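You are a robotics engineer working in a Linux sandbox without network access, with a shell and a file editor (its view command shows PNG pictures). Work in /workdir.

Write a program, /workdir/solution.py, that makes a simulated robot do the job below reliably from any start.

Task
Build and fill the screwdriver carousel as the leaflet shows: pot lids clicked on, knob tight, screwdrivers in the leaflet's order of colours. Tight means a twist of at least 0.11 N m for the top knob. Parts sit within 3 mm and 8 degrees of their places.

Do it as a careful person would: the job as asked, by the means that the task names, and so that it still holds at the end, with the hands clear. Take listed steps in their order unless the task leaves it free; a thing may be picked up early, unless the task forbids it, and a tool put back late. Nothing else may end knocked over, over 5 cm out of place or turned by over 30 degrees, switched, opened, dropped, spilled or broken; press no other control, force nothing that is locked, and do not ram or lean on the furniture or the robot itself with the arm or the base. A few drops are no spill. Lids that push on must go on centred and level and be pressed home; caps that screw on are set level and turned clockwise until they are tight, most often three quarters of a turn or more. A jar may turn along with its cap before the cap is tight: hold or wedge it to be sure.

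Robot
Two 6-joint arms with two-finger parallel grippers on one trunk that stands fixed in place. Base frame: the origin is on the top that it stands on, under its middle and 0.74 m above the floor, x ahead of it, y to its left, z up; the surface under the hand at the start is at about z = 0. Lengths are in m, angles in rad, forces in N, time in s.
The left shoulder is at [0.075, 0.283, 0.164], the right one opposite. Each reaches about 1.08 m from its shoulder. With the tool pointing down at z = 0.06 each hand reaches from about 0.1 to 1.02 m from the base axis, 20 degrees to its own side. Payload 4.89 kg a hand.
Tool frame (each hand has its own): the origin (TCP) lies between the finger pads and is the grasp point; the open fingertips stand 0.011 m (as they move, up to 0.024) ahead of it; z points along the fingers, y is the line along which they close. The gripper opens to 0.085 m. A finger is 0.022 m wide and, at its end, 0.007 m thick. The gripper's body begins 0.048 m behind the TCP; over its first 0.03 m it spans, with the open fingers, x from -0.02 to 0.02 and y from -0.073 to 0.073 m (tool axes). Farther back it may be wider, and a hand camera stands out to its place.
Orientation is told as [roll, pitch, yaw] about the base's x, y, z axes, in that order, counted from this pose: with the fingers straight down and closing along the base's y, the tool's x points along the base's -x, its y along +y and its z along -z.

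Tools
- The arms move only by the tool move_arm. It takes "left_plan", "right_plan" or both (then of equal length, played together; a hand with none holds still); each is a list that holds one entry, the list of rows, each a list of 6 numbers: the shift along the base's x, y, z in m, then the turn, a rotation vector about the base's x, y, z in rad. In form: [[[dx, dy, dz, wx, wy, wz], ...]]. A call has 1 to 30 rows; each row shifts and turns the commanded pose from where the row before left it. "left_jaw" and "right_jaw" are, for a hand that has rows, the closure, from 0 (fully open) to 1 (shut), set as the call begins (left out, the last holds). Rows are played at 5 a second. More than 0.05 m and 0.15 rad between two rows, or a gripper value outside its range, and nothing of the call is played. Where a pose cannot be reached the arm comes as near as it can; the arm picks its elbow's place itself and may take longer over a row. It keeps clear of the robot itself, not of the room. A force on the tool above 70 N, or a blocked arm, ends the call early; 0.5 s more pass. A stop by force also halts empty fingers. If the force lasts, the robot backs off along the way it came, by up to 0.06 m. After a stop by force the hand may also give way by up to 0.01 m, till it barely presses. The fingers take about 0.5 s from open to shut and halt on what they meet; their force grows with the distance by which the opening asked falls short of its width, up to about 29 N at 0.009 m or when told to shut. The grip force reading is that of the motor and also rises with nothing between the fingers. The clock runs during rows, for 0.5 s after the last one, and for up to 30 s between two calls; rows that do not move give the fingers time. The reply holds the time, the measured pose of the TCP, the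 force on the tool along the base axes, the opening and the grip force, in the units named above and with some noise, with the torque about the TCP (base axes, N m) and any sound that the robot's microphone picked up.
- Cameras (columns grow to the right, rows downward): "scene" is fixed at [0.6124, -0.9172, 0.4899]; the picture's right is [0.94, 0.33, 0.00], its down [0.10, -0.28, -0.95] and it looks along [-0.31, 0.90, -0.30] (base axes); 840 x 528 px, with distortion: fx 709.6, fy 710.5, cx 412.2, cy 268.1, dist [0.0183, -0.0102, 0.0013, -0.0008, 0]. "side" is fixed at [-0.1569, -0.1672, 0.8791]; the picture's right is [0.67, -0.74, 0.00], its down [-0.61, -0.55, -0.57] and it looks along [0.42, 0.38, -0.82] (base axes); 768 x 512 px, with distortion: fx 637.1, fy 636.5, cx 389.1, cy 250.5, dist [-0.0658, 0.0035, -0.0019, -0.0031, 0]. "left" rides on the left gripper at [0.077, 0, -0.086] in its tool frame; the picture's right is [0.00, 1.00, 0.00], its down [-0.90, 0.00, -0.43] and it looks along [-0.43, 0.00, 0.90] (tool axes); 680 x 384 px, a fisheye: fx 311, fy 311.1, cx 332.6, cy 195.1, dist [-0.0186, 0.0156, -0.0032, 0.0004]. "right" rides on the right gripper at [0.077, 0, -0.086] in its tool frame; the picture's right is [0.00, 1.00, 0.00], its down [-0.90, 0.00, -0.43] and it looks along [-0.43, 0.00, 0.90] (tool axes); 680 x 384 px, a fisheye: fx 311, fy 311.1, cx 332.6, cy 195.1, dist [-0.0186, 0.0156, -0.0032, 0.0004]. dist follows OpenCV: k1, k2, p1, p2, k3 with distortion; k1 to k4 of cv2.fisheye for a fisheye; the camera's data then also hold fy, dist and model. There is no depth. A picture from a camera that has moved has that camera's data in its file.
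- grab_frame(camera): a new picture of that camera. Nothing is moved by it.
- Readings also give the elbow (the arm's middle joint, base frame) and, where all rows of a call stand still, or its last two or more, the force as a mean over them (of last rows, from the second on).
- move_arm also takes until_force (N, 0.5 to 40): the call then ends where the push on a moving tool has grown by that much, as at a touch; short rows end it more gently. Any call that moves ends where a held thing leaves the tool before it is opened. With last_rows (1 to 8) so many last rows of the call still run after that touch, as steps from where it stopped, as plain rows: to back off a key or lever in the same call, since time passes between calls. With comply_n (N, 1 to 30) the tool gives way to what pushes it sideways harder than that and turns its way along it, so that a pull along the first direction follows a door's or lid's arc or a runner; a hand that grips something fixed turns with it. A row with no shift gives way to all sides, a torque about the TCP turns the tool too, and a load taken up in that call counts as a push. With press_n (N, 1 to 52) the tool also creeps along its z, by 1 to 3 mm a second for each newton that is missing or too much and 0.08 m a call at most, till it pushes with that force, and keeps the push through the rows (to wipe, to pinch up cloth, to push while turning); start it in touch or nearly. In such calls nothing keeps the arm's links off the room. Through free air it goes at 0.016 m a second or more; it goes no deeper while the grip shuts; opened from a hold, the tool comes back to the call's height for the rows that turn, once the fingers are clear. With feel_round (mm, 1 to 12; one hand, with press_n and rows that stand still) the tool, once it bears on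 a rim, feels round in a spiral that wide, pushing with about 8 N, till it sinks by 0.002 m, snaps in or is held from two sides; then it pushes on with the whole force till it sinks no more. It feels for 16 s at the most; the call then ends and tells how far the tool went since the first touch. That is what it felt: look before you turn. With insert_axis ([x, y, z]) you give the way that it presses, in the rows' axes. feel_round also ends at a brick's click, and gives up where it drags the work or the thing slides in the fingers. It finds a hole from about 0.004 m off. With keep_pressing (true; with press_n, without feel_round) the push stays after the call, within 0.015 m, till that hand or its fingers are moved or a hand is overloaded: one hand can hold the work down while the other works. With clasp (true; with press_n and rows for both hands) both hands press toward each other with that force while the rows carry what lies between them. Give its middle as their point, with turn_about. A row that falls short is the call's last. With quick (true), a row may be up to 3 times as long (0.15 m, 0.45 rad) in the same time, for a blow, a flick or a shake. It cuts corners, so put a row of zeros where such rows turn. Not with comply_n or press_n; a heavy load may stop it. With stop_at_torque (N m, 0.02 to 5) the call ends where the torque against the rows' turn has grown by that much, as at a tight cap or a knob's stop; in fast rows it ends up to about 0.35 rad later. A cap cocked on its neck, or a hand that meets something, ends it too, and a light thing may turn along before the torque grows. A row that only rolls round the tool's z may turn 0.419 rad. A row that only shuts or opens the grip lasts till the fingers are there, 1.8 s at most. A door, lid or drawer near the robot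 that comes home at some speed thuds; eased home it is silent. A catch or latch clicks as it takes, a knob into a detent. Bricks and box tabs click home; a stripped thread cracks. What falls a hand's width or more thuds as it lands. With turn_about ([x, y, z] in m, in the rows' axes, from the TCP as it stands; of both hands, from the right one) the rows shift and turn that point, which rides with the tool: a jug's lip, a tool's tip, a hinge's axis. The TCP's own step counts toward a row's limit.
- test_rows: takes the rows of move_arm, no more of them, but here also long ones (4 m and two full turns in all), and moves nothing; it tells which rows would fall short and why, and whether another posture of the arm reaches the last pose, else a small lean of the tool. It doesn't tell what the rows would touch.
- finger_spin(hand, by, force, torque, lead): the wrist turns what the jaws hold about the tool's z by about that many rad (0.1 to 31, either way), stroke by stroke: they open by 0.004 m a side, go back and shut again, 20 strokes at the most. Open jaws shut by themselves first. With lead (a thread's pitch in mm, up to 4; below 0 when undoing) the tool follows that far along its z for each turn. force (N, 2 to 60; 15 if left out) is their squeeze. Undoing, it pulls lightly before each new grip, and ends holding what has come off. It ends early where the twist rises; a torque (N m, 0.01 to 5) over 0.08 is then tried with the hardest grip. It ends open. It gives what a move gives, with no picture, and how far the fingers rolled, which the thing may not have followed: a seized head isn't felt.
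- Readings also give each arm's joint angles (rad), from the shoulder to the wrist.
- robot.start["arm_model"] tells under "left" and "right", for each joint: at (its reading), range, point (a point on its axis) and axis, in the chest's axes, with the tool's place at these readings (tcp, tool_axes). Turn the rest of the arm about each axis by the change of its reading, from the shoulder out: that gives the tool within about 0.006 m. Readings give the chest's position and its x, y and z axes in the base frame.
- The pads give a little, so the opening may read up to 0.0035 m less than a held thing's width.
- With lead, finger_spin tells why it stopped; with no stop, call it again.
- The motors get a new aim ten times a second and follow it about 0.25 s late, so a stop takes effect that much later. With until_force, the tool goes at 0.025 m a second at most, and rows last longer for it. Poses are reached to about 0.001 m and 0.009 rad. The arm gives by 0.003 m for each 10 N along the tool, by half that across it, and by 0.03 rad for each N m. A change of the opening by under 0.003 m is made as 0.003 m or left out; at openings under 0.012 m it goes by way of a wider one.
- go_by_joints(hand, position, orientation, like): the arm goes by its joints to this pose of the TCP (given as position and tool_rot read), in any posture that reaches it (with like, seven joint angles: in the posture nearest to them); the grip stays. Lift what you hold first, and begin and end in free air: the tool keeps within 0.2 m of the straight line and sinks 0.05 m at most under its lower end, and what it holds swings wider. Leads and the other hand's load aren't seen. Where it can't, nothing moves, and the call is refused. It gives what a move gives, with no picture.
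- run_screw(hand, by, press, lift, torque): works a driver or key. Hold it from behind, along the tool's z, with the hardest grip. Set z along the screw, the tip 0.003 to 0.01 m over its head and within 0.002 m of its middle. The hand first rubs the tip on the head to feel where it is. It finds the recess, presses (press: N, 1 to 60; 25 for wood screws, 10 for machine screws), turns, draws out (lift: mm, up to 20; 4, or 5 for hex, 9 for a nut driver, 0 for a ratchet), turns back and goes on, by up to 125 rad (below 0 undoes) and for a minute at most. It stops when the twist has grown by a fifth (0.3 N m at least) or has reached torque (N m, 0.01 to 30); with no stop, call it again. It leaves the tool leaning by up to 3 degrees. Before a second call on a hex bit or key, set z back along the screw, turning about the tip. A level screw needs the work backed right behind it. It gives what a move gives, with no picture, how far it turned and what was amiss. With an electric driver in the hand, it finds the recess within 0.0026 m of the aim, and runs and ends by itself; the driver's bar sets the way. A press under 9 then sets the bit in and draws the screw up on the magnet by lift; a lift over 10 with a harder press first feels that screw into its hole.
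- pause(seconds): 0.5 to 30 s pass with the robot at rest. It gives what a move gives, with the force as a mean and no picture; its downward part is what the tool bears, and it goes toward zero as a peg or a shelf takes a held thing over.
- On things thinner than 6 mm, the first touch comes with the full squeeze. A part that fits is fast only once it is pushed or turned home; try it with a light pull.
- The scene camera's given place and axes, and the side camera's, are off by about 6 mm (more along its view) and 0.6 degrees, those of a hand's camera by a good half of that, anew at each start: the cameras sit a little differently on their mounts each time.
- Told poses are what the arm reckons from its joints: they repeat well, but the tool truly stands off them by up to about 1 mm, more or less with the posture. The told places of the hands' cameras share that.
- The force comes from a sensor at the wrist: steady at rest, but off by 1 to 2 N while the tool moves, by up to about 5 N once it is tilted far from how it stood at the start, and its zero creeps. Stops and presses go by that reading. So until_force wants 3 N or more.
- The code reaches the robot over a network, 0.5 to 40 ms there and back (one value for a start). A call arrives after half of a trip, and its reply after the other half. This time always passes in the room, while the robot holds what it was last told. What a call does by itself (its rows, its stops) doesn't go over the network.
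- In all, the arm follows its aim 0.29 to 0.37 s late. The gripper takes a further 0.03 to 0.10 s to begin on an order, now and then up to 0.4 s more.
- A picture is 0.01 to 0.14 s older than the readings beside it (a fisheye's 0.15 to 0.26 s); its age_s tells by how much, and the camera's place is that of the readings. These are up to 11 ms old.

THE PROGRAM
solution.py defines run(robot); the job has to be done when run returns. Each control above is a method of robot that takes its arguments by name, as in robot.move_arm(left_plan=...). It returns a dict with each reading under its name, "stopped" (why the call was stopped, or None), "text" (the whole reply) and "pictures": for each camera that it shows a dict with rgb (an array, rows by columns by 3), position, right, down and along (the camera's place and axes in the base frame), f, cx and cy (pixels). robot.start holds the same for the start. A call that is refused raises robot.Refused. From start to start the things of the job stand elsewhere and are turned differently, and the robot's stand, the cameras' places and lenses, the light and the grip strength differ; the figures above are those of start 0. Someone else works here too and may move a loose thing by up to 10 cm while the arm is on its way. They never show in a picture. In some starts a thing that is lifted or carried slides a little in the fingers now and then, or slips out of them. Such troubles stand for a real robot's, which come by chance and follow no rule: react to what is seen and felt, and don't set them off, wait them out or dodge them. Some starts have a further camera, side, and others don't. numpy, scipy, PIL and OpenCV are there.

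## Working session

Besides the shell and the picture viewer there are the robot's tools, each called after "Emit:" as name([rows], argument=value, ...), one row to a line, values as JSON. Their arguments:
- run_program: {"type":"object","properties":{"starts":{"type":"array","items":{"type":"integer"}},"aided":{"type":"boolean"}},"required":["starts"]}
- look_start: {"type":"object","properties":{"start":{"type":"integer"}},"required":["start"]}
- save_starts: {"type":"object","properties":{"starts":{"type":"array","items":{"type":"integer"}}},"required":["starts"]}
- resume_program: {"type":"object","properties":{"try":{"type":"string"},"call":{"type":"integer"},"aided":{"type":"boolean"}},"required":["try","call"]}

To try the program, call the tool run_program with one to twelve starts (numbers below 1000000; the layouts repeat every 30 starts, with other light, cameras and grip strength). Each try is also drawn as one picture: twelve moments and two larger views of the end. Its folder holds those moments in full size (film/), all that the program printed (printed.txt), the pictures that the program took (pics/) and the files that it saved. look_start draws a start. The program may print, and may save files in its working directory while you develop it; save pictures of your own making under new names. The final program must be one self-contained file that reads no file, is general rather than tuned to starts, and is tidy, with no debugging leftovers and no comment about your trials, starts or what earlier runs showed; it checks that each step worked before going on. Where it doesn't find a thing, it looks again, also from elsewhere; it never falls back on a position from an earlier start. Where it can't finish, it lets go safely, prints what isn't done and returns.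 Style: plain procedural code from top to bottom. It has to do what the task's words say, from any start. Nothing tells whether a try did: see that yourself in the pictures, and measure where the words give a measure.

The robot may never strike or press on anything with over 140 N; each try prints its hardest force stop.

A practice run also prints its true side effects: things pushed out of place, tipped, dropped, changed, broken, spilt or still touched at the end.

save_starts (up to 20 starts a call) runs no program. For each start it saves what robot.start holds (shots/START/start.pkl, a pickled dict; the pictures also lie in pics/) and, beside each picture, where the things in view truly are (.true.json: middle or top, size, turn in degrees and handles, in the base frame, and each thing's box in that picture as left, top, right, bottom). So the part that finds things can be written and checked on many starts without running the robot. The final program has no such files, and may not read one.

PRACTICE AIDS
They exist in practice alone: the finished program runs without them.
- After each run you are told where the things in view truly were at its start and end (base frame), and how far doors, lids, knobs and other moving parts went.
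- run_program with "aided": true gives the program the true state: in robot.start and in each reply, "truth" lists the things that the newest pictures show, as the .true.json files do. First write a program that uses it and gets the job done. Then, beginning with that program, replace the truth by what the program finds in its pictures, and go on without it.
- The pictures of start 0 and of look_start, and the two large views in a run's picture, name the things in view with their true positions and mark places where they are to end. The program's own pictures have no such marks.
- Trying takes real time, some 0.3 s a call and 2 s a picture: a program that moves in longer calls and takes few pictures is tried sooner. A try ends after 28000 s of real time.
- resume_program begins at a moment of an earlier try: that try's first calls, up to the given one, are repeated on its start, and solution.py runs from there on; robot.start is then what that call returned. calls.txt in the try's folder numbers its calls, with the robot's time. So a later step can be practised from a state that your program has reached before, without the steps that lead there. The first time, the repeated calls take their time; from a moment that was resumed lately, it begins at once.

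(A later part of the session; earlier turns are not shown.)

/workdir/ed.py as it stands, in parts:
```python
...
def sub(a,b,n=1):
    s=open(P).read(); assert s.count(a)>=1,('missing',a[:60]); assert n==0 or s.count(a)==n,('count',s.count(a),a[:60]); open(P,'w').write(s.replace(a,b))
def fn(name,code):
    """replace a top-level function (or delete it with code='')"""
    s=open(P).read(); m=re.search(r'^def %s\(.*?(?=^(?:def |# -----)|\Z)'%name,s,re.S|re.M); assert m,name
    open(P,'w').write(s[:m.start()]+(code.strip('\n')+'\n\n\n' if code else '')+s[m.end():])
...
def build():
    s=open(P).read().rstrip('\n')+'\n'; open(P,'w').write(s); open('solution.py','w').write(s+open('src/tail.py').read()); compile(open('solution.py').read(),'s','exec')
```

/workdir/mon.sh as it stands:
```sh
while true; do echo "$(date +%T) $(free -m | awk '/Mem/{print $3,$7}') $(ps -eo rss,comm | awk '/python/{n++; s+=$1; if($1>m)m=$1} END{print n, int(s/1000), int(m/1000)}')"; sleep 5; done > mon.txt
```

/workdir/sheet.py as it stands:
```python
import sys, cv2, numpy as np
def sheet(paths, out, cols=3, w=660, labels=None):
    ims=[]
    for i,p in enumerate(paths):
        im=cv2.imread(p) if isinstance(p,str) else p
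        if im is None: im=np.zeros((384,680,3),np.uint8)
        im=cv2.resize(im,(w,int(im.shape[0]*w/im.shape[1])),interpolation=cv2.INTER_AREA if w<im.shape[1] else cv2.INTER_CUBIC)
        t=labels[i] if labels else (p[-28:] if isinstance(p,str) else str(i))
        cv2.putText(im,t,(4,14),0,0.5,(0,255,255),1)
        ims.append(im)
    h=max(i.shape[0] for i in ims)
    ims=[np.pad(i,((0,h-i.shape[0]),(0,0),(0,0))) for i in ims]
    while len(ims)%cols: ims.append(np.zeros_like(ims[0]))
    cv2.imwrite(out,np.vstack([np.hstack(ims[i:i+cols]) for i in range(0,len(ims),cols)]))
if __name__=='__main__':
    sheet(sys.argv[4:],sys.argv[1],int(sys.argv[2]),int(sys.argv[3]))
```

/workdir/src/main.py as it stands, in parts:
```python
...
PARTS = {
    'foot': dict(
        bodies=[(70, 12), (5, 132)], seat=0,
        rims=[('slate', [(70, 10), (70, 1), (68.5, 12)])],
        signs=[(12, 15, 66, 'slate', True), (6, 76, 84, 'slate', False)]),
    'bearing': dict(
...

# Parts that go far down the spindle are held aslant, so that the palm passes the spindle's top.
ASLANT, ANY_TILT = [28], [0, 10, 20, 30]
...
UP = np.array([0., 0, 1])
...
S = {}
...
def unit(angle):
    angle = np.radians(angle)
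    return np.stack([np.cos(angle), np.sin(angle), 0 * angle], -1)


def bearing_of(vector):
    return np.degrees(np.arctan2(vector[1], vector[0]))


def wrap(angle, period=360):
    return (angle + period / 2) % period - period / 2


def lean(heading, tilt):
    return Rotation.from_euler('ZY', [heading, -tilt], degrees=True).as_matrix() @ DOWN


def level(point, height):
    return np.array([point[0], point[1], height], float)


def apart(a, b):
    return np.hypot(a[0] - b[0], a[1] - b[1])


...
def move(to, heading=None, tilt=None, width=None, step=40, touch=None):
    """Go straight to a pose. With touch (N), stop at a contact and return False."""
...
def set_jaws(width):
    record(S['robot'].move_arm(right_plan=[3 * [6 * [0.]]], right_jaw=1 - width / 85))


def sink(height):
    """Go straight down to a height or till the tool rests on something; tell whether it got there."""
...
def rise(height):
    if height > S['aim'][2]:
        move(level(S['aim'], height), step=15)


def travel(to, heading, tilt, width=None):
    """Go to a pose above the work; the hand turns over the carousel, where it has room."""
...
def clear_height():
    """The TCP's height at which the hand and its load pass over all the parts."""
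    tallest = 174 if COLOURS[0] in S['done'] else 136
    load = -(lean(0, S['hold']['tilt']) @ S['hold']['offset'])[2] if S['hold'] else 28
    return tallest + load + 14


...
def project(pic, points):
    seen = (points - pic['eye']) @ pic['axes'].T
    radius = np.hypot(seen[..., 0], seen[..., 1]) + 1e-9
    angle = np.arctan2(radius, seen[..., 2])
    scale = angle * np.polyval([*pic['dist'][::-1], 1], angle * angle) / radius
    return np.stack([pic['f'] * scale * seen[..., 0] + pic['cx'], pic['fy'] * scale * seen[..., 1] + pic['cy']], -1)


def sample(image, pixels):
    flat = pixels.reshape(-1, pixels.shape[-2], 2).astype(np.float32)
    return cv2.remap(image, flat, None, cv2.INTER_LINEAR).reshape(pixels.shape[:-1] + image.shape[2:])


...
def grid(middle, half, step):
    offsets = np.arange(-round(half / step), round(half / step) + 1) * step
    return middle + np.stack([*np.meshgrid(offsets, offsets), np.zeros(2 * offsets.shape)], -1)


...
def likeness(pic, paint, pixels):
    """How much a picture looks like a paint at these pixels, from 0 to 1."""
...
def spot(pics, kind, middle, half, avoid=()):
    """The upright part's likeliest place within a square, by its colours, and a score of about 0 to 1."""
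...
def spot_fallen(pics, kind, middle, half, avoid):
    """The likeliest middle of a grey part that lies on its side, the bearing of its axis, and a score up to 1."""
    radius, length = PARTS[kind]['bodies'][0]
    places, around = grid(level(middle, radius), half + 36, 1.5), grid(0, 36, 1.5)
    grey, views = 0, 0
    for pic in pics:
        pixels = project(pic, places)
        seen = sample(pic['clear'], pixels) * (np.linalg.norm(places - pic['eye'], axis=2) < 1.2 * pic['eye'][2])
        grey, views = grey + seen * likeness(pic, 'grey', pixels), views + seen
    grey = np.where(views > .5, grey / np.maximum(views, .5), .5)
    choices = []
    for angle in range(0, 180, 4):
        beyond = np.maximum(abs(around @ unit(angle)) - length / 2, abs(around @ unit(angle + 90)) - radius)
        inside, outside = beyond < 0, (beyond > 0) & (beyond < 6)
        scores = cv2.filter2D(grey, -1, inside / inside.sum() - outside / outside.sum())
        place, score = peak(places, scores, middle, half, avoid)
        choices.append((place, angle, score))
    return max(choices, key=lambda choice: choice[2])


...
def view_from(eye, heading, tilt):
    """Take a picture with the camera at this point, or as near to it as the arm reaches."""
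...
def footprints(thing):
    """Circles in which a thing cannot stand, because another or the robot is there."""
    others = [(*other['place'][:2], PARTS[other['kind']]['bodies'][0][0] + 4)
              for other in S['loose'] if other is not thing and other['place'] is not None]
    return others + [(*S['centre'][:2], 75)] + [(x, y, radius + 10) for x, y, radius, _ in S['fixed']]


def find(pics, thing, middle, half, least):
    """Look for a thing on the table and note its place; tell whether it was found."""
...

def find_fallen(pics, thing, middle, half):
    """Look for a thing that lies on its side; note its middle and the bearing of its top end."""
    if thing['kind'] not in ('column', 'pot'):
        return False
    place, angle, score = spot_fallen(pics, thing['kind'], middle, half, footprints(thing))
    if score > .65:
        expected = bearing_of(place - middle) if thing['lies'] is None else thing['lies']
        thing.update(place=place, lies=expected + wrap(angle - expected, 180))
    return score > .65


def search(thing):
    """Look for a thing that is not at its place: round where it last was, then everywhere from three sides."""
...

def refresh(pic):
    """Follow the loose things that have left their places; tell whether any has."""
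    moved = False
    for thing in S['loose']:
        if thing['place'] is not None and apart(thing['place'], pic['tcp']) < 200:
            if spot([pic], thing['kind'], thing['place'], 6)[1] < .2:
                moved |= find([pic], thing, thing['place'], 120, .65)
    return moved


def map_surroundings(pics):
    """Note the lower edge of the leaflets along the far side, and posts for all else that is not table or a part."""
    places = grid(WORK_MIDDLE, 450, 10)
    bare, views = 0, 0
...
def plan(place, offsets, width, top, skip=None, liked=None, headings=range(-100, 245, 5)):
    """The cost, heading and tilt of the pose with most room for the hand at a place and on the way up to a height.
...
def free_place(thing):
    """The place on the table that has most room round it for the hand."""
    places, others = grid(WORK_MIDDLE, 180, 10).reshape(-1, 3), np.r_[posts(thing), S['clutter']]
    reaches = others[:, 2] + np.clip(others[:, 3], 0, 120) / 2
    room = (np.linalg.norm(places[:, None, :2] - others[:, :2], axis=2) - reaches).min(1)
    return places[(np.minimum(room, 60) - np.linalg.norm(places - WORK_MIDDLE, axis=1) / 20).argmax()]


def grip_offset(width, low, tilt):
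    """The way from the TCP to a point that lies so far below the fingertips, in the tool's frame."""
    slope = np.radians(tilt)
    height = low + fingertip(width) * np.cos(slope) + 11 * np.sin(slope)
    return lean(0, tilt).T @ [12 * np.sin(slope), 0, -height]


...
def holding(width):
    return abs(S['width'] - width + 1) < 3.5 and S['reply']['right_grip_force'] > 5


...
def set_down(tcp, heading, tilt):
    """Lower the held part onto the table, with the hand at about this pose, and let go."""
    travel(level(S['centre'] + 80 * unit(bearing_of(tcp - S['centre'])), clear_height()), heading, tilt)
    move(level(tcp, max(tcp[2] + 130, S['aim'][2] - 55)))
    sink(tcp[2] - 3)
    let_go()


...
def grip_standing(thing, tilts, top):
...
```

```bash
cd /workdir && sed -n 780,1110p src/main.py
```

```text
    set_jaws(0)
    if not holding(width):
        set_jaws(width + 11)
        raise RuntimeError('the grip missed')
    S['hold'] = {'offset': S['axes'].T @ (place - S['tcp']) * [1, 0, 1], 'width': width, 'tilt': tilt,
                 'home': (S['tcp'], S['heading'], S['tilt'])}
    S['failed'].clear()


def let_go():
    move(level(S['aim'], S['tcp'][2]))
    set_jaws(S['hold']['width'] + 9)
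    S['hold'] = None


def set_down(tcp, heading, tilt):
    """Lower the held part onto the table, with the hand at about this pose, and let go."""
    travel(level(S['centre'] + 80 * unit(bearing_of(tcp - S['centre'])), clear_height()), heading, tilt)
    move(level(tcp, max(tcp[2] + 130, S['aim'][2] - 55)))
    sink(tcp[2] - 3)
    let_go()


def plan_grip(thing, tilts, top):
    """The cost, heading and tilt of the best grip on an upright part, and the way from the TCP to the part."""
    part = PARTS[thing['kind']]
    offsets = {tilt: grip_offset(part['width'], part['low'], tilt) for tilt in tilts}
    cost, heading, tilt = plan(thing['place'], offsets, part['width'] + 11, top, thing)
    return cost, heading, tilt, offsets[tilt]


def grip_standing(thing, tilts, top):
    kind, part = thing['kind'], PARTS[thing['kind']]
    _, heading, tilt, offset = plan_grip(thing, tilts, top)
    tcp = thing['place'] - lean(heading, tilt) @ offset
    S['failed'].append((heading, tilt))
    travel(level(tcp, clear_height()), heading, tilt, part['width'] + 11)
    if refresh(look()):
        S['failed'].pop()
        raise RuntimeError('something was moved')
    if not sink(tcp[2] + part['bodies'][-1][1] - part['low'] + 20):
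        raise RuntimeError('something is in the way')
    pic = look()
    place, score = spot([pic], kind, thing['place'], 9)
    place = measure(pic, kind, place) if score > .2 else None
    if place is None:
        place = measure(pic, kind, thing['place'])
    if place is None:
        search(thing)
        raise RuntimeError('it was not at its place')
    thing['place'] = place
    close_on(place, offset, part['width'], tilt)


def stand_clear(thing, top):
    """Move an upright part to a free place, where the hand can take it aslant."""
    grip_standing(thing, ANY_TILT, top)
    rise(top)
    place, hold = free_place(thing), S['hold']
    _, heading, tilt = plan(place, {hold['tilt']: hold['offset']}, hold['width'] + 9, top, thing)
    set_down(place - lean(heading, tilt) @ hold['offset'], heading, tilt)
    thing['place'] = place


def lay_clear(thing, top):
    """Move a lying part to a free place, turned so that the hand can raise it there."""
    radius, length = PARTS[thing['kind']]['bodies'][0]
    clear, grips = level(free_place(thing), radius), []
    for width, turn in ((2 * radius, 0), (length, 90)):
        offsets = {tilt: grip_offset(width, 1.5 - radius, tilt) for tilt in (0, 15, 30)}
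        cost, heading, tilt = plan(thing['place'], offsets, width + 11, top, thing, None, thing['lies'] + turn + np.array([0, 180]))
        grips.append((cost + turn / 5, heading, tilt, width, offsets[tilt]))
    _, heading, tilt, width, offset = min(grips, key=lambda grip: grip[0])
    turns = []
    for turn in range(0, 360, 15):
        cost, landing, _ = plan(clear, {tilt: offset}, width + 11, top, thing, None, [heading + turn])
        cost += plan(clear, raising_offsets(thing['kind']), 2 * radius + 11, top, thing, None, [thing['lies'] + turn])[0]
        turns.append((cost, turn, landing))
    _, turn, landing = min(turns)
    S['failed'].append((heading, tilt))
    travel(level(thing['place'] - lean(heading, tilt) @ offset, top), heading, tilt, width + 11)
    close_on(thing['place'], offset, width, tilt)
    rise(top)
    set_down(clear - lean(landing, tilt) @ offset, landing, tilt)
    thing.update(place=clear, lies=thing['lies'] + turn)


def grip_fallen(thing, top):
    """Grip a lying part with the hand leaning over its top end, so that a quarter turn raises it."""
    kind, width, last = thing['kind'], PARTS[thing['kind']]['width'], thing['place']
    pics = [view_from(level(last + 30 * unit(angle), 270), -80, -15) for angle in (10, 190)]
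    if not find_fallen(pics, thing, last, 30):
        search(thing)
        raise RuntimeError('it was not at its place')
    offsets = raising_offsets(kind)
    cost, heading, tilt = plan(thing['place'], offsets, width + 11, top, thing, None, [thing['lies']])
    if cost > 60 and apart(thing['place'], free_place(thing)) > 15:
        lay_clear(thing, top)
        raise RuntimeError('it lay awkwardly')
    S['failed'].append((heading, tilt))
    travel(level(thing['place'] - lean(heading, tilt) @ offsets[tilt], top), heading, tilt, width + 11)
    half = PARTS[kind]['bodies'][0][1] / 2 * unit(heading)
    close_on(thing['place'] - half, offsets[tilt] - lean(heading, tilt).T @ half, width, tilt + 90)


def pick(thing):
    """Find a part, grip it and lift it clear."""
    if thing['place'] is None:
        search(thing)
    top = max(clear_height(), PARTS[thing['kind']]['low'] + 160)
    if thing['lies'] is not None:
        grip_fallen(thing, top)
    elif thing['kind'] in ('bearing', 'turntable'):
        if plan_grip(thing, ASLANT, top)[0] > 110 and apart(thing['place'], free_place(thing)) > 15:
            stand_clear(thing, top)
        grip_standing(thing, ASLANT, top)
    else:
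        grip_standing(thing, ANY_TILT, top)
    rise(top)
    move(level(S['centre'] + 80 * unit(bearing_of(thing['place'] - S['centre'])), clear_height()))


def sight_line():
    """The direction from the camera to the held part's grip, in the hand's level frame (forward, left, up)."""
    middle = (PARTS[S['step']]['low'] + 6) * UP
    line = lean(0, S['hold']['tilt']) @ (S['hold']['offset'] - S['camera'][0]) + middle
    return line / np.linalg.norm(line)


def see_hold(pic):
    """Follow a part that slides in the fingers; its shift along the line of sight shows poorly and counts little."""
    hold, upright = S['hold'], lean(0, S['hold']['tilt']).T
    if S['step'] in COLOURS:
        return
    if S['step'] not in SEATS:
        pic = dict(pic, clear=np.ones_like(pic['clear']))

    def pose(shift):
        return pic['tcp'] + pic['tool'] @ (hold['offset'] + upright @ shift), pic['tool'] @ upright

    shift, share = fit(pic, S['step'], pose, SLIDES, [2, 1, 4])
    sight = sight_line()
    weighted = sight * [1, 0, 4]
    shift = (shift - sight * np.clip(shift @ weighted / (sight @ weighted), -3.5, 3.5)) * [1, 0, 1]
    if share > .35 and np.linalg.norm(shift) > .9:
        hold['offset'] = hold['offset'] + upright @ shift


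def target_of(kind):
    return socket(kind, COLOURS.index(kind) if kind in COLOURS else S['done'].count(kind))


def held_place():
    return S['tcp'] + S['axes'] @ S['hold']['offset']


def tcp_for(place):
    return place - lean(S['heading'], S['hold']['tilt']) @ S['hold']['offset']


def feel_into(target, kind):
    """Lower the held part into its seat; where it meets the rim, lift it and try a little to one side."""
    part, hold = PARTS[kind], S['hold']
    play = 3 if kind in COLOURS else 1.3
    nudges = [play * size * unit(S['heading'] + angle) for size, angle in
              ((0, 0), (1, 0), (1, 180), (1, 90), (1, 270), (2, 0), (2, 180))]
    for _ in range(12):
        move(level(tcp_for(target + nudges[0]), S['aim'][2]))
        if sink(tcp_for(target - 8 * UP)[2]):
            break
        if held_place()[2] < min((part['seat'] + part['entry']) / 2, part['seat'] + 20):
            return
        offset = hold['offset']
        if kind not in COLOURS:
            see_hold(look())
            sunk, sight = held_place()[2] - part['entry'], sight_line()
            if 1.2 < sunk < 15:
                hold['offset'] = hold['offset'] + lean(0, hold['tilt']).T @ [min(-sight[0] / sight[2], 1), 0, -1] * sunk
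        if np.linalg.norm(hold['offset'] - offset) < 1:
            nudges.append(nudges.pop(0))
        rise(max(tcp_for(level(target, part['entry'] + 4))[2], S['tcp'][2] + 3))
    raise RuntimeError('it did not go into its seat')


def put(thing):
    """Carry the held part to the carousel, feel it into its seat and let go."""
    kind, part, hold = thing['kind'], PARTS[thing['kind']], S['hold']
    opening = part['width'] + 9
    if kind == COLOURS[0]:
        S['turn'] = 135 + wrap(S['turn'] - 135, 45)
    inward = bearing_of(S['centre'] - target_of(kind)) if kind in ['pot', 'lid'] + COLOURS else None
    _, heading, tilt = plan(target_of(kind), {hold['tilt']: hold['offset']}, opening, clear_height(), thing, inward)
    travel(level(S['centre'], clear_height()), heading, tilt)
    pic = next(carousel_views(), None)
    if pic is None:
        raise RuntimeError('the carousel was not seen')
    see_hold(pic)
    travel(level(target_of(kind) - lean(heading, tilt) @ hold['offset'], clear_height()), heading, tilt)
    target = target_of(kind)
    if inward is not None:
        sink(tcp_for(level(target, part['entry'] + (25 if kind in COLOURS else 45)))[2])
        pic = look()
        see_hold(pic)
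        see_carousel(pic)
        target = target_of(kind)
        if kind == 'lid':
            pot = measure(pic, 'pot', level(target, PARTS['pot']['seat']))
            if pot is None:
                raise RuntimeError('the pot was not seen')
            target = level(pot, part['seat'])
    feel_into(target, kind)
    let_go()


def in_place(thing):
    """Look whether a part sits in its seat; if it stands just beside it, note that place."""
    kind = thing['kind']
    for pic in carousel_views():
        place, shown = measure(pic, kind, target_of(kind)), presence(pic, kind, target_of(kind))
        if place is not None and kind in ('pot', 'lid') and shown > .4:
            thing['place'] = place
            if apart(place, target_of(kind)) < 2.2:
                return True
        elif shown > .7 or (kind == 'column' and place is not None):
            return True
    return False


def press_lid(thing):
    """Press the lid home with the shut fingertips, harder step by step until it snaps."""
    place, top = target_of('lid'), 9 + fingertip(0)
    _, heading, _ = plan(place, {0: top * UP}, 0, clear_height(), thing, S['heading'])
    travel(level(place, clear_height()), heading, 0, 0)
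    sink(place[2] + top - 5)
    if S['tcp'][2] > place[2] + top + 1.3:
        raise RuntimeError('the lid sits on the rim')
    while not S['snapped'] and S['force'][2] < 50 and S['aim'][2] > place[2] + top - 30:
        move(S['aim'] - 2 * UP)
    move(level(S['aim'], place[2] + top + 10), step=5)
    if not S['snapped']:
        raise LookupError('the lid did not click')


def tighten_knob():
    """Spin the knob down its thread, then turn it on in small steps until the wrist feels enough twist."""
    place = target_of('knob')
    grip = place - lean(0, 0) @ grip_offset(PARTS['knob']['width'], PARTS['knob']['low'], 0)
    travel(level(grip, clear_height()), S['heading'], 0, 40)
    sink(grip[2])
    for _ in range(4):
        record(S['robot'].finger_spin(hand='right', by=20, force=20, torque=.15, lead=.8))
        take_aim()
        if S['reply']['stopped']:
            break
    move(level(place, S['aim'][2]), 90, 0)
    free = S['reply']['right_wrist_torque'][2]
    set_jaws(0)
    # Leaning on the knob keeps the foot from turning along.
    move(S['aim'] - 2.5 * UP)
    twists = [0]
    while len(twists) < 20 and min(twists[-2:]) < .16:
        move(S['aim'], S['heading'] - 1.5)
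        twists.append(S['reply']['right_wrist_torque'][2] - free)
    move(S['aim'] + 2.5 * UP)
    set_jaws(40)
    if min(twists[-2:]) < .16 and np.mean(twists[-8:]) < .125:
        raise LookupError('the knob did not get tight')


def bring(thing):
    """Take a part to its seat and tell whether it is there; after a trouble the hand is left empty."""
    try:
        pick(thing)
        put(thing)
    except RuntimeError:
        if not S['hold']:
            raise
        if holding(S['hold']['width']):
            with suppress(RuntimeError):
                set_down(*S['hold']['home'])
        if S['hold'] and holding(S['hold']['width']):
            raise LookupError('the part could not be put back')
        lost, S['hold'] = S['hold'], None
        if not (lost and apart(S['tcp'], S['centre']) < 75 and in_place(thing)):
            raise
        return True
    # A part that was felt all the way down the spindle cannot be anywhere else.
    return PARTS[thing['kind']]['entry'] == 132 or in_place(thing)


def build_step(kind):
    """Fit one part, trying again after any trouble."""
    thing = next(thing for thing in S['loose'] if thing['kind'] == kind)
    S.update(step=kind, failed=[], snapped=False)
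    reason = 'it does not sit in its place'
    for _ in range(12):
        try:
            if bring(thing):
                if kind == 'lid':
                    press_lid(thing)
                if kind == 'knob':
                    tighten_knob()
                break
        except RuntimeError as trouble:
            reason = trouble
    else:
        raise LookupError(reason)
    S['loose'] = [other for other in S['loose'] if other is not thing]
    S['done'].append(kind)


def run(robot):
    chest = np.array(robot.start['chest position'])
    left, right = (1000 * (chest + robot.start['arm_model'][hand]['point'][0]) for hand in ('left', 'right'))
    S.update(robot=robot, shoulder=right, mount=np.zeros(6), white=None, step=None, centre=WORK_MIDDLE, turn=0., hold=None, snapped=False,
             loose=[], done=[], failed=[], block={},
             fixed=[(left[0], left[1], 78, 240), (0, 0, 66, 110), (0, 0, 30, 900)])
    record(robot.start)
    take_aim()
    try:
        park_left_arm()
        get_bearings()
        for kind in STEPS:
            build_step(kind)
    except (RuntimeError, LookupError, robot.Refused) as trouble:
        print('Not done: %s (%s).' % (', '.join(STEPS[len(S['done']):]), trouble))
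    rise(260)
```

```bash
cd /workdir && cat src/tail.py; cat ed.py; cat dev.py; cat exp3.py; cat t11.py
```

```text
# ======== development tail ========
import pickle as _pk, time as _tm, traceback as _tb
np.set_printoptions(precision=1, suppress=True, linewidth=220)
_L = open('log.txt', 'a'); _D = {'pics': [], 'n': 0, 'calls': 0, 'truth': {}}
def _log(*a): print(' '.join(map(str, a)).replace("'", ''), file=_L, flush=True)
_NAMES = {'foot': 'carousel foot', 'turntable': 'lower turntable', 'disc': 'holder disc', 'bearing': 'thrust bearing', 'pot': 'screw pot', 'column': 'column', 'lid': 'lid', 'knob': 'knob'}
def _true(kind, place):
    name = _NAMES.get(kind, kind + ' screwdriver')
    c = [t for t in _D.get('last', []) if name in t['name'] and not (kind == 'pot' and 'lid' in t['name'])]
    if not c: return None
    t = min(c, key=lambda t: apart(np.array(t['centre']) * 1e3, place))
    return t
def _terr(kind, place):
    t = _true(kind, place)
    if t is None: return ''
    return 'ERR %s z0 %.0f tilt %s yaw %s' % (place[:2] - np.array(t['centre'][:2]) * 1e3, t['foot_top_z'][0] * 1e3, t.get('tilt'), t.get('yaw'))
def _wrap(name, after):
    f = globals()[name]
    def g(*a, **k):
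        try: r = f(*a, **k)
        except Exception as e:
            if name in ('pick', 'put', 'search', 'press_lid', 'tighten_knob', 'get_bearings'): _log('!!', name, type(e).__name__, str(e)[:200])
            if not isinstance(e, (RuntimeError, LookupError)) or isinstance(e, (KeyError, IndexError)): _log(_tb.format_exc())
            raise
        after(r, *a, **k); return r
    globals()[name] = g
def _rec(r, reply):
    _D['calls'] += 1
    if reply.get('truth'): _D['last'] = reply['truth'] if isinstance(reply['truth'], list) else reply['truth'].get('things', [])
    ex = [l for l in reply['text'].split('\n') if l.startswith(('heard', 'fingers rolled', 'strokes'))]
    st = (reply['stopped'] or '')
    if ex or (st and "row's line" not in st): _log('   *', ex, st[:160])
def _mv(r, to, heading=None, tilt=None, width=None, step=40, touch=None):
    _log('   mv c%d t%.0f' % (_D['calls'] + _D['n'] - 1, S['reply']['t']), np.array(to), 'h%.0f/%.0f' % (S['heading'], S['tilt']), 'd', S['tcp'] - to, 'F', S['force'], 'Tz', S['reply']['right_wrist_torque'][2], 'w%.1f' % S['width'], '' if r else 'TOUCH', _held())
_look0 = look
def look():
    rb = S['robot']; g = rb.grab_frame
    class P:
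        def grab_frame(self, **k):
            r = g(**k); _D['last'] = r.get('truth') or []
            if isinstance(_D['last'], dict): _D['last'] = _D['last'].get('things', [])
            return r
    S['robot'] = P()
    try: pic = _look0()
    finally: S['robot'] = rb
    pic['n'] = _D['n']; _D['n'] += 1
    _D['pics'].append(dict({k: pic[k] for k in ('width', 'tcp', 'tool', 'f', 'fy', 'cx', 'cy', 'dist', 'n')}, png=cv2.imencode('.png', pic['rgb'])[1], mount=S['mount'], hold=S['hold'] and dict(S['hold']), centre=S['centre'], turn=S['turn'], done=list(S['done']), step=S['step'], truth=_D['last'], loose=[dict(t) for t in S['loose']]))
    _log('  pic', pic['n'])
    return pic
_fit0 = fit
def fit(*a):
    r = _fit0(*a); _D['share'] = r[1]; _D.setdefault('fits', []).append((str(r[0]).strip('[]').split(), round(float(r[1]), 2))); return r
_wrap('record', _rec); _wrap('move', _mv)
_wrap('set_jaws', lambda r, w: _log('   jaws', w, '->%.1f' % S['width'], S['reply']['right_grip_force'], S['tcp'], 'F', S['force']))
_wrap('measure', lambda r, pic, kind, place: _log('  measure', kind, place, '->', r if r is None else r - place, 'share %.2f' % _D['share'], '' if r is None else _terr(kind, r)))
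_wrap('see_hold', lambda r, pic: _log('  hold', _D['fits'][-1], lean(0, S['hold']['tilt']) @ S['hold']['offset'], _held()))
_wrap('in_place', lambda r, thing: _log('  in_place', r, '%.2f' % _D['presence']))
_pres0 = presence
def presence(*a):
    _D['presence'] = r = _pres0(*a); return r
_sink0 = sink
def sink(h):
    r = _sink0(h)
    if S['hold'] and not r: _log('  touch %.1f' % held_place()[2], 'F', S['force'], _held())
    return r
_D['presence'] = -1
def _held():
    if not S.get('hold'): return ''
    p = S['tcp'] + S['axes'] @ S['hold']['offset']; t = _true(S['step'], p)
    if t is None: return ''
    e = lean(S['heading'], 0) @ DOWN; d = e.T @ (np.r_[t['centre'][:2], t['foot_top_z'][0]] * 1e3 - p)
    return 'HELD %s tilt %s' % (d, t.get('tilt')) if np.linalg.norm(d) < 40 else 'HELD gone'
_wrap('see_carousel', lambda r, pic: _log('  carousel', r, S['centre'], 'turn %.2f' % S['turn']))
_wrap('calibrate', lambda r, *a: _log('  calib', S['mount'][:3], (S['mount'][3:] * 100).round(), r))
_spot0 = spot
def spot(*a):
    r = _spot0(*a); _D['score'] = r[1]; return r
_wrap('find', lambda r, pics, thing, middle, half, least: _log('  find', thing['kind'], r, thing['place'], '%.2f' % _D['score'], len(pics)))
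def _plan(r, place, offsets, width, top, skip=None, liked=None, headings=None):
    if headings is not None and (len(offsets) == 1 or apart(place, skip['place']) > .01): return
    cost, *r = r
    axes = lean(*r); tcp = place - axes @ offsets[r[1]]; hand = hand_spheres(width)
    sp = np.r_[np.c_[tcp + hand[:, :3] @ axes.T, hand[:, 3]], np.c_[wrist(tcp, axes)[0], 3 * [60]]]
    P = posts(skip); g = gaps(sp, P); o = g.argsort()[:2]
    _log('  plan', place, 'h%.0f/%.0f cost %.0f' % (*r, cost), 'gaps', [(round(g[i]), P[i].round().astype(int).tolist()) for i in o].__repr__().replace('np.', ''), 'vague %.0f leaf %.0f' % (gaps(sp, S['clutter']).min(), leaflet_gaps(sp).min()), 'spare %.0f' % wrist(level(tcp, top), axes)[2])
_wrap('plan', _plan)
_wrap('spot_fallen', lambda r, *a: _log('  fallen', r[0], r[1], '%.2f' % r[2], _terr(a[1], r[0])))
for _n in ('stand_clear', 'lay_clear', 'pick', 'put', 'search', 'press_lid', 'tighten_knob', 'get_bearings'):
    _wrap(_n, lambda r, *a, _n=_n: _log(' ok', _n))
_step0 = build_step
def build_step(kind):
    _log('== STEP', kind, 't', S['reply']['t'], 'call', _D['calls'] + _D['n'] - 1); _step0(kind)
_run0 = run
def run(robot):
    t0 = _tm.time()
    try: _run0(robot)
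    finally:
        _log('END', S['done'], 't', S['reply']['t'], 'real %.0f' % (_tm.time() - t0))
        _pk.dump(dict(pics=_D['pics'], S={k: v for k, v in S.items() if k not in ('robot', 'reply')}), open('dev.pkl', 'wb'))
import re
P='src/main.py'
def sub(a,b,n=1):
    s=open(P).read(); assert s.count(a)>=1,('missing',a[:60]); assert n==0 or s.count(a)==n,('count',s.count(a),a[:60]); open(P,'w').write(s.replace(a,b))
def fn(name,code):
    """replace a top-level function (or delete it with code='')"""
    s=open(P).read(); m=re.search(r'^def %s\(.*?(?=^(?:def |# -----)|\Z)'%name,s,re.S|re.M); assert m,name
    open(P,'w').write(s[:m.start()]+(code.strip('\n')+'\n\n\n' if code else '')+s[m.end():])
def before(name,code):
    s=open(P).read(); m=re.search(r'^def %s\('%name,s,re.M); assert m,name
    open(P,'w').write(s[:m.start()]+code.strip('\n')+'\n\n\n'+s[m.start():])
def build():
    s=open(P).read().rstrip('\n')+'\n'; open(P,'w').write(s); open('solution.py','w').write(s+open('src/tail.py').read()); compile(open('solution.py').read(),'s','exec')
import sys, pickle, glob; sys.path.insert(0,'src')
import main as M
from main import *
from sheet import sheet
np.set_printoptions(precision=2, suppress=True, linewidth=200)
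def load(run):
    d=glob.glob(f'runs/{run}*')[0]; D=pickle.load(open(d+'/dev.pkl','rb')); S.clear(); S.update(D['S'])
    S['white']=D['S']['white']=None; pic_of(D,0) if 'camera' in S else 0; D['S']['white']=S['white']
    if 'camera' not in S:
        P=D['pics']; S['camera']=D['S']['camera']=(np.array([76.8,0,-86.15]),Rotation.from_matrix([p['told'][1]@p['tool'] for p in P]).mean().as_matrix())
        D['S']['mount']=np.zeros(6); qs=[pic_of(D,n) for n in range(12)]
        calibrate(qs,{k:spot(qs,k,WORK_MIDDLE,360)[0] for k in ('foot','turntable','disc')}); D['S']['mount']=S['mount']
    return D
def pic_of(D,n,mount=None):
    p=D['pics'][n]
    raw=dict(p,rgb=cv2.imdecode(p['png'],1))
    class R:
        def grab_frame(self,camera): return {'pictures':{'right':raw}}
    S.update(robot=R(),width=p['width'],tcp=p['tcp'],axes=p['tool'],mount=D['S']['mount'] if mount is None else mount,hold=p['hold'] and dict(p['hold']),centre=p['centre'],turn=p['turn'],done=list(p['done']),step=p.get('step'),loose=[dict(t) for t in p['loose']])
    return M.look()
LAST=[]
_t=M.trace
def _trace(pic,kind,place,axes,reach):
    e=_t(pic,kind,place,axes,reach); LAST[:]=[(pic,e,place,axes)]; return e
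M.trace=_trace
def draw(z=3,half=100,whole=False):
    pic,e,place,axes=LAST[0]
    im=np.clip(pic['rgb'][:,:,::-1]*1.4*(0.75+0.25*pic['clear'][...,None]),0,255).astype(np.uint8)
    im=cv2.resize(im,None,fx=z,fy=z,interpolation=cv2.INTER_CUBIC)
    P=project(pic,place+e[0]@axes.T) if len(e[0]) else np.zeros((0,2))
    for a,b in zip(P,e[1]):
        cv2.circle(im,tuple(((a+.5)*z).astype(int)),1,(255,255,0),-1); cv2.circle(im,tuple(((b+.5)*z).astype(int)),1,(0,0,255),-1)
    if whole: return im
    c=(P.mean(0) if len(P) else project(pic,place))*z; h=int(half*z)
    return cv2.getRectSubPix(im,(2*h,2*h),tuple(map(float,c)))
def raw(pic): return np.clip(pic['rgb'][:,:,::-1]*1.3,0,255).astype(np.uint8)
def surroundings(k=0.8):
    im=np.zeros((int(900*k),int(900*k),3),np.uint8); f=lambda x,y:(int((x+140)*k),int((640-y)*k))
    for x,y,r,h in S['clutter']: cv2.circle(im,f(x,y),int(4*k),(60,min(255,max(h,0)+50),60),-1)
    for x,y,r,h in posts(): cv2.circle(im,f(x,y),int(r*k),(255,255,255),1)
    return im
_bs = build_step
def _get(thing):
    S.update(step=thing['kind'], failed=[])
    for _ in range(7):
        try:
            pick(thing); return True
        except RuntimeError as e:
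            if S['hold'] and holding(S['hold']['width']): set_down(*S['hold']['home'])
            S['hold'] = None
def build_step(kind):
    if S.get('over'): return
    S['over'] = True
    _bs('bearing'); _bs('turntable')
    rng = np.random.default_rng(int(S['centre'][0] * 100))
    for kind in ('column', 'pot'):
        thing = next(t for t in S['loose'] if t['kind'] == kind)
        _log('== STEP', kind, 'call', _D['calls'] + _D['n'] - 1)
        try:
            for round_ in range(4 if kind == 'column' else 3):
                if not _get(thing): _log('!! GAVE UP'); break
                pic = look(); see_hold(pic); _log('  GOT', _held())
                home = free_place(thing) + 45 * unit(rng.uniform(0, 360)); h = S['hold']
                _, heading, tilt = plan(home, {h['tilt']: h['offset']}, 33, 180, thing)
                tcp = home - lean(heading, tilt) @ h['offset']
                travel(level(S['centre'], clear_height()), heading, tilt); move(level(tcp, clear_height())); _log('  GOT2', _held()); see_hold(look())
                if round_ == (3 if kind == 'column' else 2):
                    sink(tcp[2] - 3); let_go(); thing.update(place=home, lies=None); break
                move(level(tcp, tcp[2] + 45), heading, tilt + (-25 if tilt > 15 else 25) * (1 if kind == 'column' else 1.5)); set_jaws(50); S['hold'] = None
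                thing.update(place=home, lies=None); rise(200); _log('!! DROP', kind, home)
        except LookupError as e: _log('!! LOST', e)
from dev import *
PARTS['pot bottom']=dict(rims=[('pale',[(13.8,24)])])
lk=M.likeness
for run in ('021_start11','021_start20','021_start23','021_start14','021_start5'):
    D=load(run); P=D['pics']; print(run); o=[]; o2=[]; o3=[]
    for n,p in enumerate(P):
        if p['step'] not in('pot','column'): continue
        th=next(t for t in p['loose'] if t['kind']==p['step']); 
        tr=[t for t in p['truth'] if p['step'] in t['name']]
        if p['step']=='pot' and p['hold'] and p['hold']['tilt']>35 and abs(p['tool'][2,2]+np.cos(np.radians(p['hold']['tilt'])))<.02:
            q=pic_of(D,n); c=p['tcp']+p['tool']@p['hold']['offset']+24*UP; ring=unit(np.arange(0,360,15.))
            v=[np.median(sample(q['image'],project(q,c+r*ring)).mean(-1)) for r in (4,11.5,12.5)]
            o2.append('%d tilt %s in %.2f rim %.2f %.2f'%(n,min(tr,key=lambda t:apart(np.array(t['centre'])*1e3,c))['tilt'] if tr else '?',*v))
        if not p['hold'] and th['lies'] is not None and th['place'] is not None and abs(p['tcp'][2]-206)<12 and p['step']=='pot':
            q=pic_of(D,n); s=fit(q,'pot bottom',lambda v:(level(th['place'],0)+level(v,0),np.eye(3)),SHIFTS,[5,5])[1]
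            t=min(tr,key=lambda t:apart(np.array(t['centre'])*1e3,th['place'])) if tr else {}
            o.append('%s:%.2f'%(t.get('tilt'),s))
    print('  round',o); print('  mouth',o2)
for run,ns,c in (('021_start14',(26,27,28),(351,160)),('021_start23',(54,55,56),(340,319)),('021_start23',range(57,65),(340,319)),('021_start14',range(29,37),(351,160)),('021_start14',range(37,45),(351,160))):
    D=load(run); pics=[pic_of(D,n) for n in ns]; th=next(t for t in S['loose'] if t['kind']=='column')
    for paint in ('grey','pale'):
        M.likeness=lambda p,k,x:lk(p,paint,x)
        print(run,paint,*spot_fallen(pics,'column',level(c,0),10,[])[1:],'| false',*spot_fallen(pics,'column',WORK_MIDDLE,300,footprints(th)+[(*c,30)]))
```

```bash
cd /workdir && cp src/main.py src/main_before_standup.py && cat > e30.py <<'EOF'
from ed import *
sub("""        grey, views = grey + seen * likeness(pic, 'grey', pixels), views + seen
    grey = np.where(views > .5, grey / np.maximum(views, .5), .5)
""","""        grey, views = grey + seen * likeness(pic, 'pale', pixels), views + seen
    grey = np.where((views > .5) & (places[..., 0] < S['leaflets']), grey / np.maximum(views, .5), .5)
""")
fn('find_fallen','''
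def find_fallen(pics, thing, middle, half):
    """Look for a thing that does not stand upright; note its middle and the likeliest bearing of its top end."""
    if thing['kind'] not in LOOKS_ALIKE:
        return False
    place, angle, score = spot_fallen(pics, thing['kind'], middle, half, footprints(thing))
    if score > .6:
        expected = bearing_of(place - middle) if thing['lies'] is None else thing['lies']
        thing.update(place=place, lies=expected + wrap(angle - expected, LOOKS_ALIKE[thing['kind']]))
    return score > .6
''')
sub("""# Parts that go far down""","""# The parts that can topple, and the turn after which one that lies on its side looks the same from above.
LOOKS_ALIKE = {'column': 180, 'pot': 90}

# Parts that go far down""")
fn('refresh','''
def refresh(pic):
    """Follow the loose things in view that have left their places; tell whether any has."""
    moved = False
    for thing in S['loose']:
        kind, place = thing['kind'], thing['place']
        if place is None or thing['lies'] is not None or apart(place, pic['tcp']) > 200:
            continue
        top = grid(place + PARTS[kind]['bodies'][0][1] * UP, 15, 15)
        if sample(pic['clear'], project(pic, top)).min() > .99 and spot([pic], kind, place, 6)[1] < .2:
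            moved |= find([pic], thing, place, 120, .65)
    return moved
''')
fn('close_on','''
def close_on(place, offset, width):
    """Lower the open fingers round a part and shut them."""
    tcp = place - lean(S['heading'], S['tilt']) @ offset
    move(level(tcp, S['aim'][2]))
    if not sink(tcp[2]) and S['tcp'][2] > tcp[2] + 3:
        raise RuntimeError('the fingers met something')
    move(level(S['aim'], max(S['aim'][2], S['tcp'][2])))
    set_jaws(0)
    if not holding(width):
        set_jaws(width + 11)
        raise RuntimeError('the grip missed')
    S['hold'] = {'offset': S['axes'].T @ (place - S['tcp']) * [1, 0, 1], 'width': width, 'tilt': S['tilt'],
                 'home': (S['tcp'], S['heading'], S['tilt'])}
    S['failed'].pop()
''')
sub("close_on(place, offset, part['width'], tilt)","close_on(place, offset, part['width'])")
fn('stand_clear','''
def stand_clear(thing, top):
    """Stand the held part at a free place."""
    rise(top)
    place, hold = free_place(thing), S['hold']
    _, heading, tilt = plan(place, {hold['tilt']: hold['offset']}, hold['width'] + 9, top, thing)
    set_down(place - lean(heading, tilt) @ hold['offset'], heading, tilt)
    thing['place'] = place


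def see_fallen(thing):
    """Look closely at a fallen part."""
    pics = [view_from(level(thing['place'] + 30 * unit(angle), 270), -80, -15) for angle in (10, 190)]
    if not find_fallen(pics, thing, thing['place'], 30):
        search(thing)
        raise RuntimeError('it was not at its place')


def grip_fallen(thing, heading, tilt, offset, width, top):
    """Grip a fallen part; after a miss, its axis is taken to lie the other way that looks the same."""
    S['failed'].append((heading, tilt))
    travel(level(thing['place'] - lean(heading, tilt) @ offset, top), heading, tilt, width + 11)
    try:
        close_on(thing['place'], offset, width)
    except RuntimeError:
        thing['lies'] += LOOKS_ALIKE[thing['kind']]
        raise
''')
fn('lay_clear','''
def lay_clear(thing, top):
    """Move a fallen part to a free place, turned so that the hand can raise it there."""
    radius, length = PARTS[thing['kind']]['bodies'][0]
    clear, grips, turns = level(free_place(thing), radius), [], []
    for width, turn in ((2 * radius, 0), (length, 90)):
        offsets = {tilt: grip_offset(width, 1.5 - radius, tilt) for tilt in (0, 15, 30)}
        headings = [thing['lies'] + turn, thing['lies'] + turn + 180]
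        cost, heading, tilt = plan(thing['place'], offsets, width + 11, top, thing, headings=headings)
        grips.append((cost + turn / 5, heading, tilt, width, offsets[tilt]))
    _, heading, tilt, width, offset = min(grips, key=lambda grip: grip[0])
    for turn in range(0, 360, 15):
        cost, landing, _ = plan(clear, {tilt: offset}, width + 11, top, thing, headings=[heading + turn])
        turns.append((cost + plan_raising(thing, clear, thing['lies'] + turn, top)[0], turn, landing))
    _, turn, landing = min(turns)
    grip_fallen(thing, heading, tilt, offset, width, top)
    rise(top)
    set_down(clear - lean(landing, tilt) @ offset, landing, tilt)
    thing.update(place=clear, lies=thing['lies'] + turn)
''')
s=open(P).read()
i=s.index('def grip_fallen(thing, top):'); j=s.index('def pick(thing):')
open(P,'w').write(s[:i]+'''def stand_up(thing, top):
    """Give a fallen part a quarter turn, stand it at a free place and look how it stands.

    A pot that lay the other way round or upside down comes upright by further turns in the same sense.
    """
    part = PARTS[thing['kind']]
    see_fallen(thing)
    if apart(thing['place'], free_place(thing)) > 25 or plan_raising(thing, thing['place'], thing['lies'], top)[0] > 60:
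        lay_clear(thing, top)
        see_fallen(thing)
    _, heading, tilt, offset = plan_raising(thing, thing['place'], thing['lies'], top)
    grip_fallen(thing, heading, tilt, offset, part['width'], top)
    S['hold']['offset'] -= S['axes'].T @ unit(heading) * part['bodies'][0][1] / 2
    S['hold']['tilt'] += 90
    stand_clear(thing, top)
    thing['lies'] = S['heading']
    search(thing)


'''+s[j:])
fn('raising_offsets','''
def plan_grip(thing, tilts, top):
    """The cost, heading and tilt of the best grip on an upright part, and the way from the TCP to the part."""
    part = PARTS[thing['kind']]
    offsets = {tilt: grip_offset(part['width'], part['low'], tilt) for tilt in tilts}
    cost, heading, tilt = plan(thing['place'], offsets, part['width'] + 11, top, thing)
    return cost, heading, tilt, offsets[tilt]


def plan_raising(thing, middle, heading, top):
    """The same for a lying part, with the hand leaning over its top end so that a quarter turn raises it."""
    part, offsets = PARTS[thing['kind']], {}
    radius, length = part['bodies'][0]
    for tilt in (-50, -42, -34):
        ahead = (lean(0, tilt) @ grip_offset(part['width'], part['low'] - length / 2, tilt + 90))[0]
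        below = (lean(0, -tilt) @ grip_offset(part['width'], 1.5 - radius, -tilt))[2]
        offsets[tilt] = lean(0, tilt).T @ [ahead, 0, below]
    cost, heading, tilt = plan(middle, offsets, part['width'] + 11, top, thing, headings=[heading])
    return cost, heading, tilt, offsets[tilt]
''')
s=open(P).read()
i=s.rindex('def plan_grip(thing, tilts, top):'); j=s.index('def grip_standing(')
open(P,'w').write(s[:i]+s[j:])
fn('pick','''
def pick(thing):
    """Find a part, grip it and lift it clear."""
    if thing['place'] is None:
        search(thing)
    top = max(clear_height(), PARTS[thing['kind']]['low'] + 160)
    if thing['lies'] is not None:
        stand_up(thing, top)
    if thing['lies'] is not None:
        raise RuntimeError('it does not stand upright')
    tilts = ASLANT if thing['kind'] in ('bearing', 'turntable') else ANY_TILT
    if tilts is ASLANT and plan_grip(thing, tilts, top)[0] > 110 and apart(thing['place'], free_place(thing)) > 15:
        grip_standing(thing, ANY_TILT, top)
        stand_clear(thing, top)
    grip_standing(thing, tilts, top)
    rise(top)
    move(level(S['centre'] + 80 * unit(bearing_of(thing['place'] - S['centre'])), clear_height()))
''')
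sub("""    for _ in range(12):
        try:
            if bring""","""    for _ in range(16):
        try:
            if bring""")
build()
EOF
python3 e30.py && sed -i "s/for _n in ('stand_clear', 'lay_clear',/for _n in ('stand_clear', 'stand_up', 'lay_clear',/" src/tail.py && python3 -c "import ed; ed.build()" && grep -n "^def " src/main.py | sed -n 48,90p
```

```text
595:def camera_on_hand(pic):
601:def get_bearings():
626:def count_round(pic, kinds, count):
633:def see_carousel(pic):
657:def carousel_views():
672:def hand_spheres(width):
683:def socket(kind, index):
693:def fitted():
699:def posts(skip=None):
707:def gaps(spheres, cylinders):
715:def leaflet_gaps(spheres):
720:def plan(place, offsets, width, top, skip=None, liked=None, headings=range(-100, 245, 5)):
747:def free_place(thing):
755:def grip_offset(width, low, tilt):
762:def plan_grip(thing, tilts, top):
770:def plan_raising(thing, middle, heading, top):
784:def holding(width):
788:def close_on(place, offset, width):
804:def let_go():
810:def set_down(tcp, heading, tilt):
818:def grip_standing(thing, tilts, top):
841:def stand_clear(thing, top):
850:def see_fallen(thing):
858:def grip_fallen(thing, heading, tilt, offset, width, top):
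869:def lay_clear(thing, top):
889:def stand_up(thing, top):
908:def pick(thing):
926:def sight_line():
933:def see_hold(pic):
952:def target_of(kind):
956:def held_place():
960:def tcp_for(place):
964:def feel_into(target, kind):
988:def put(thing):
1018:def in_place(thing):
1032:def press_lid(thing):
1047:def tighten_knob():
1073:def bring(thing):
1094:def build_step(kind):
1115:def run(robot):
```

```bash
cd /workdir && cat > e31.py <<'EOF'
from ed import *
sub("for tilt in (-50, -42, -34):","for tilt in (-50, -42):")
sub("""    grip_standing(thing, tilts, top)
    rise(top)
""","""    grip_standing(thing, tilts, top)
    S['failed'].clear()
    rise(top)
""")
build()
EOF
python3 e31.py && sed -i 's/for _ in range(7):/for _ in range(10):/; s/range(4 if kind == .column. else 3)/range(3 if kind == "column" else 4)/; s/round_ == (3 if kind == .column. else 2)/round_ == (2 if kind == "column" else 3)/' exp3.py && cat exp3.py >> solution.py && python3 -m pyflakes src/main.py 2>/dev/null; tail -30 solution.py | head -12; pkill -f mon.sh; free -m
```

```text
_bs = build_step
def _get(thing):
    S.update(step=thing['kind'], failed=[])
    for _ in range(10):
        try:
            pick(thing); return True
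        except RuntimeError as e:
            if S['hold'] and holding(S['hold']['width']): set_down(*S['hold']['home'])
            S['hold'] = None
def build_step(kind):
    if S.get('over'): return
    S['over'] = True
               total        used        free      shared  buff/cache   available
Mem:            3984         358        3385          13         470        3626
Swap:              0           0           0
```

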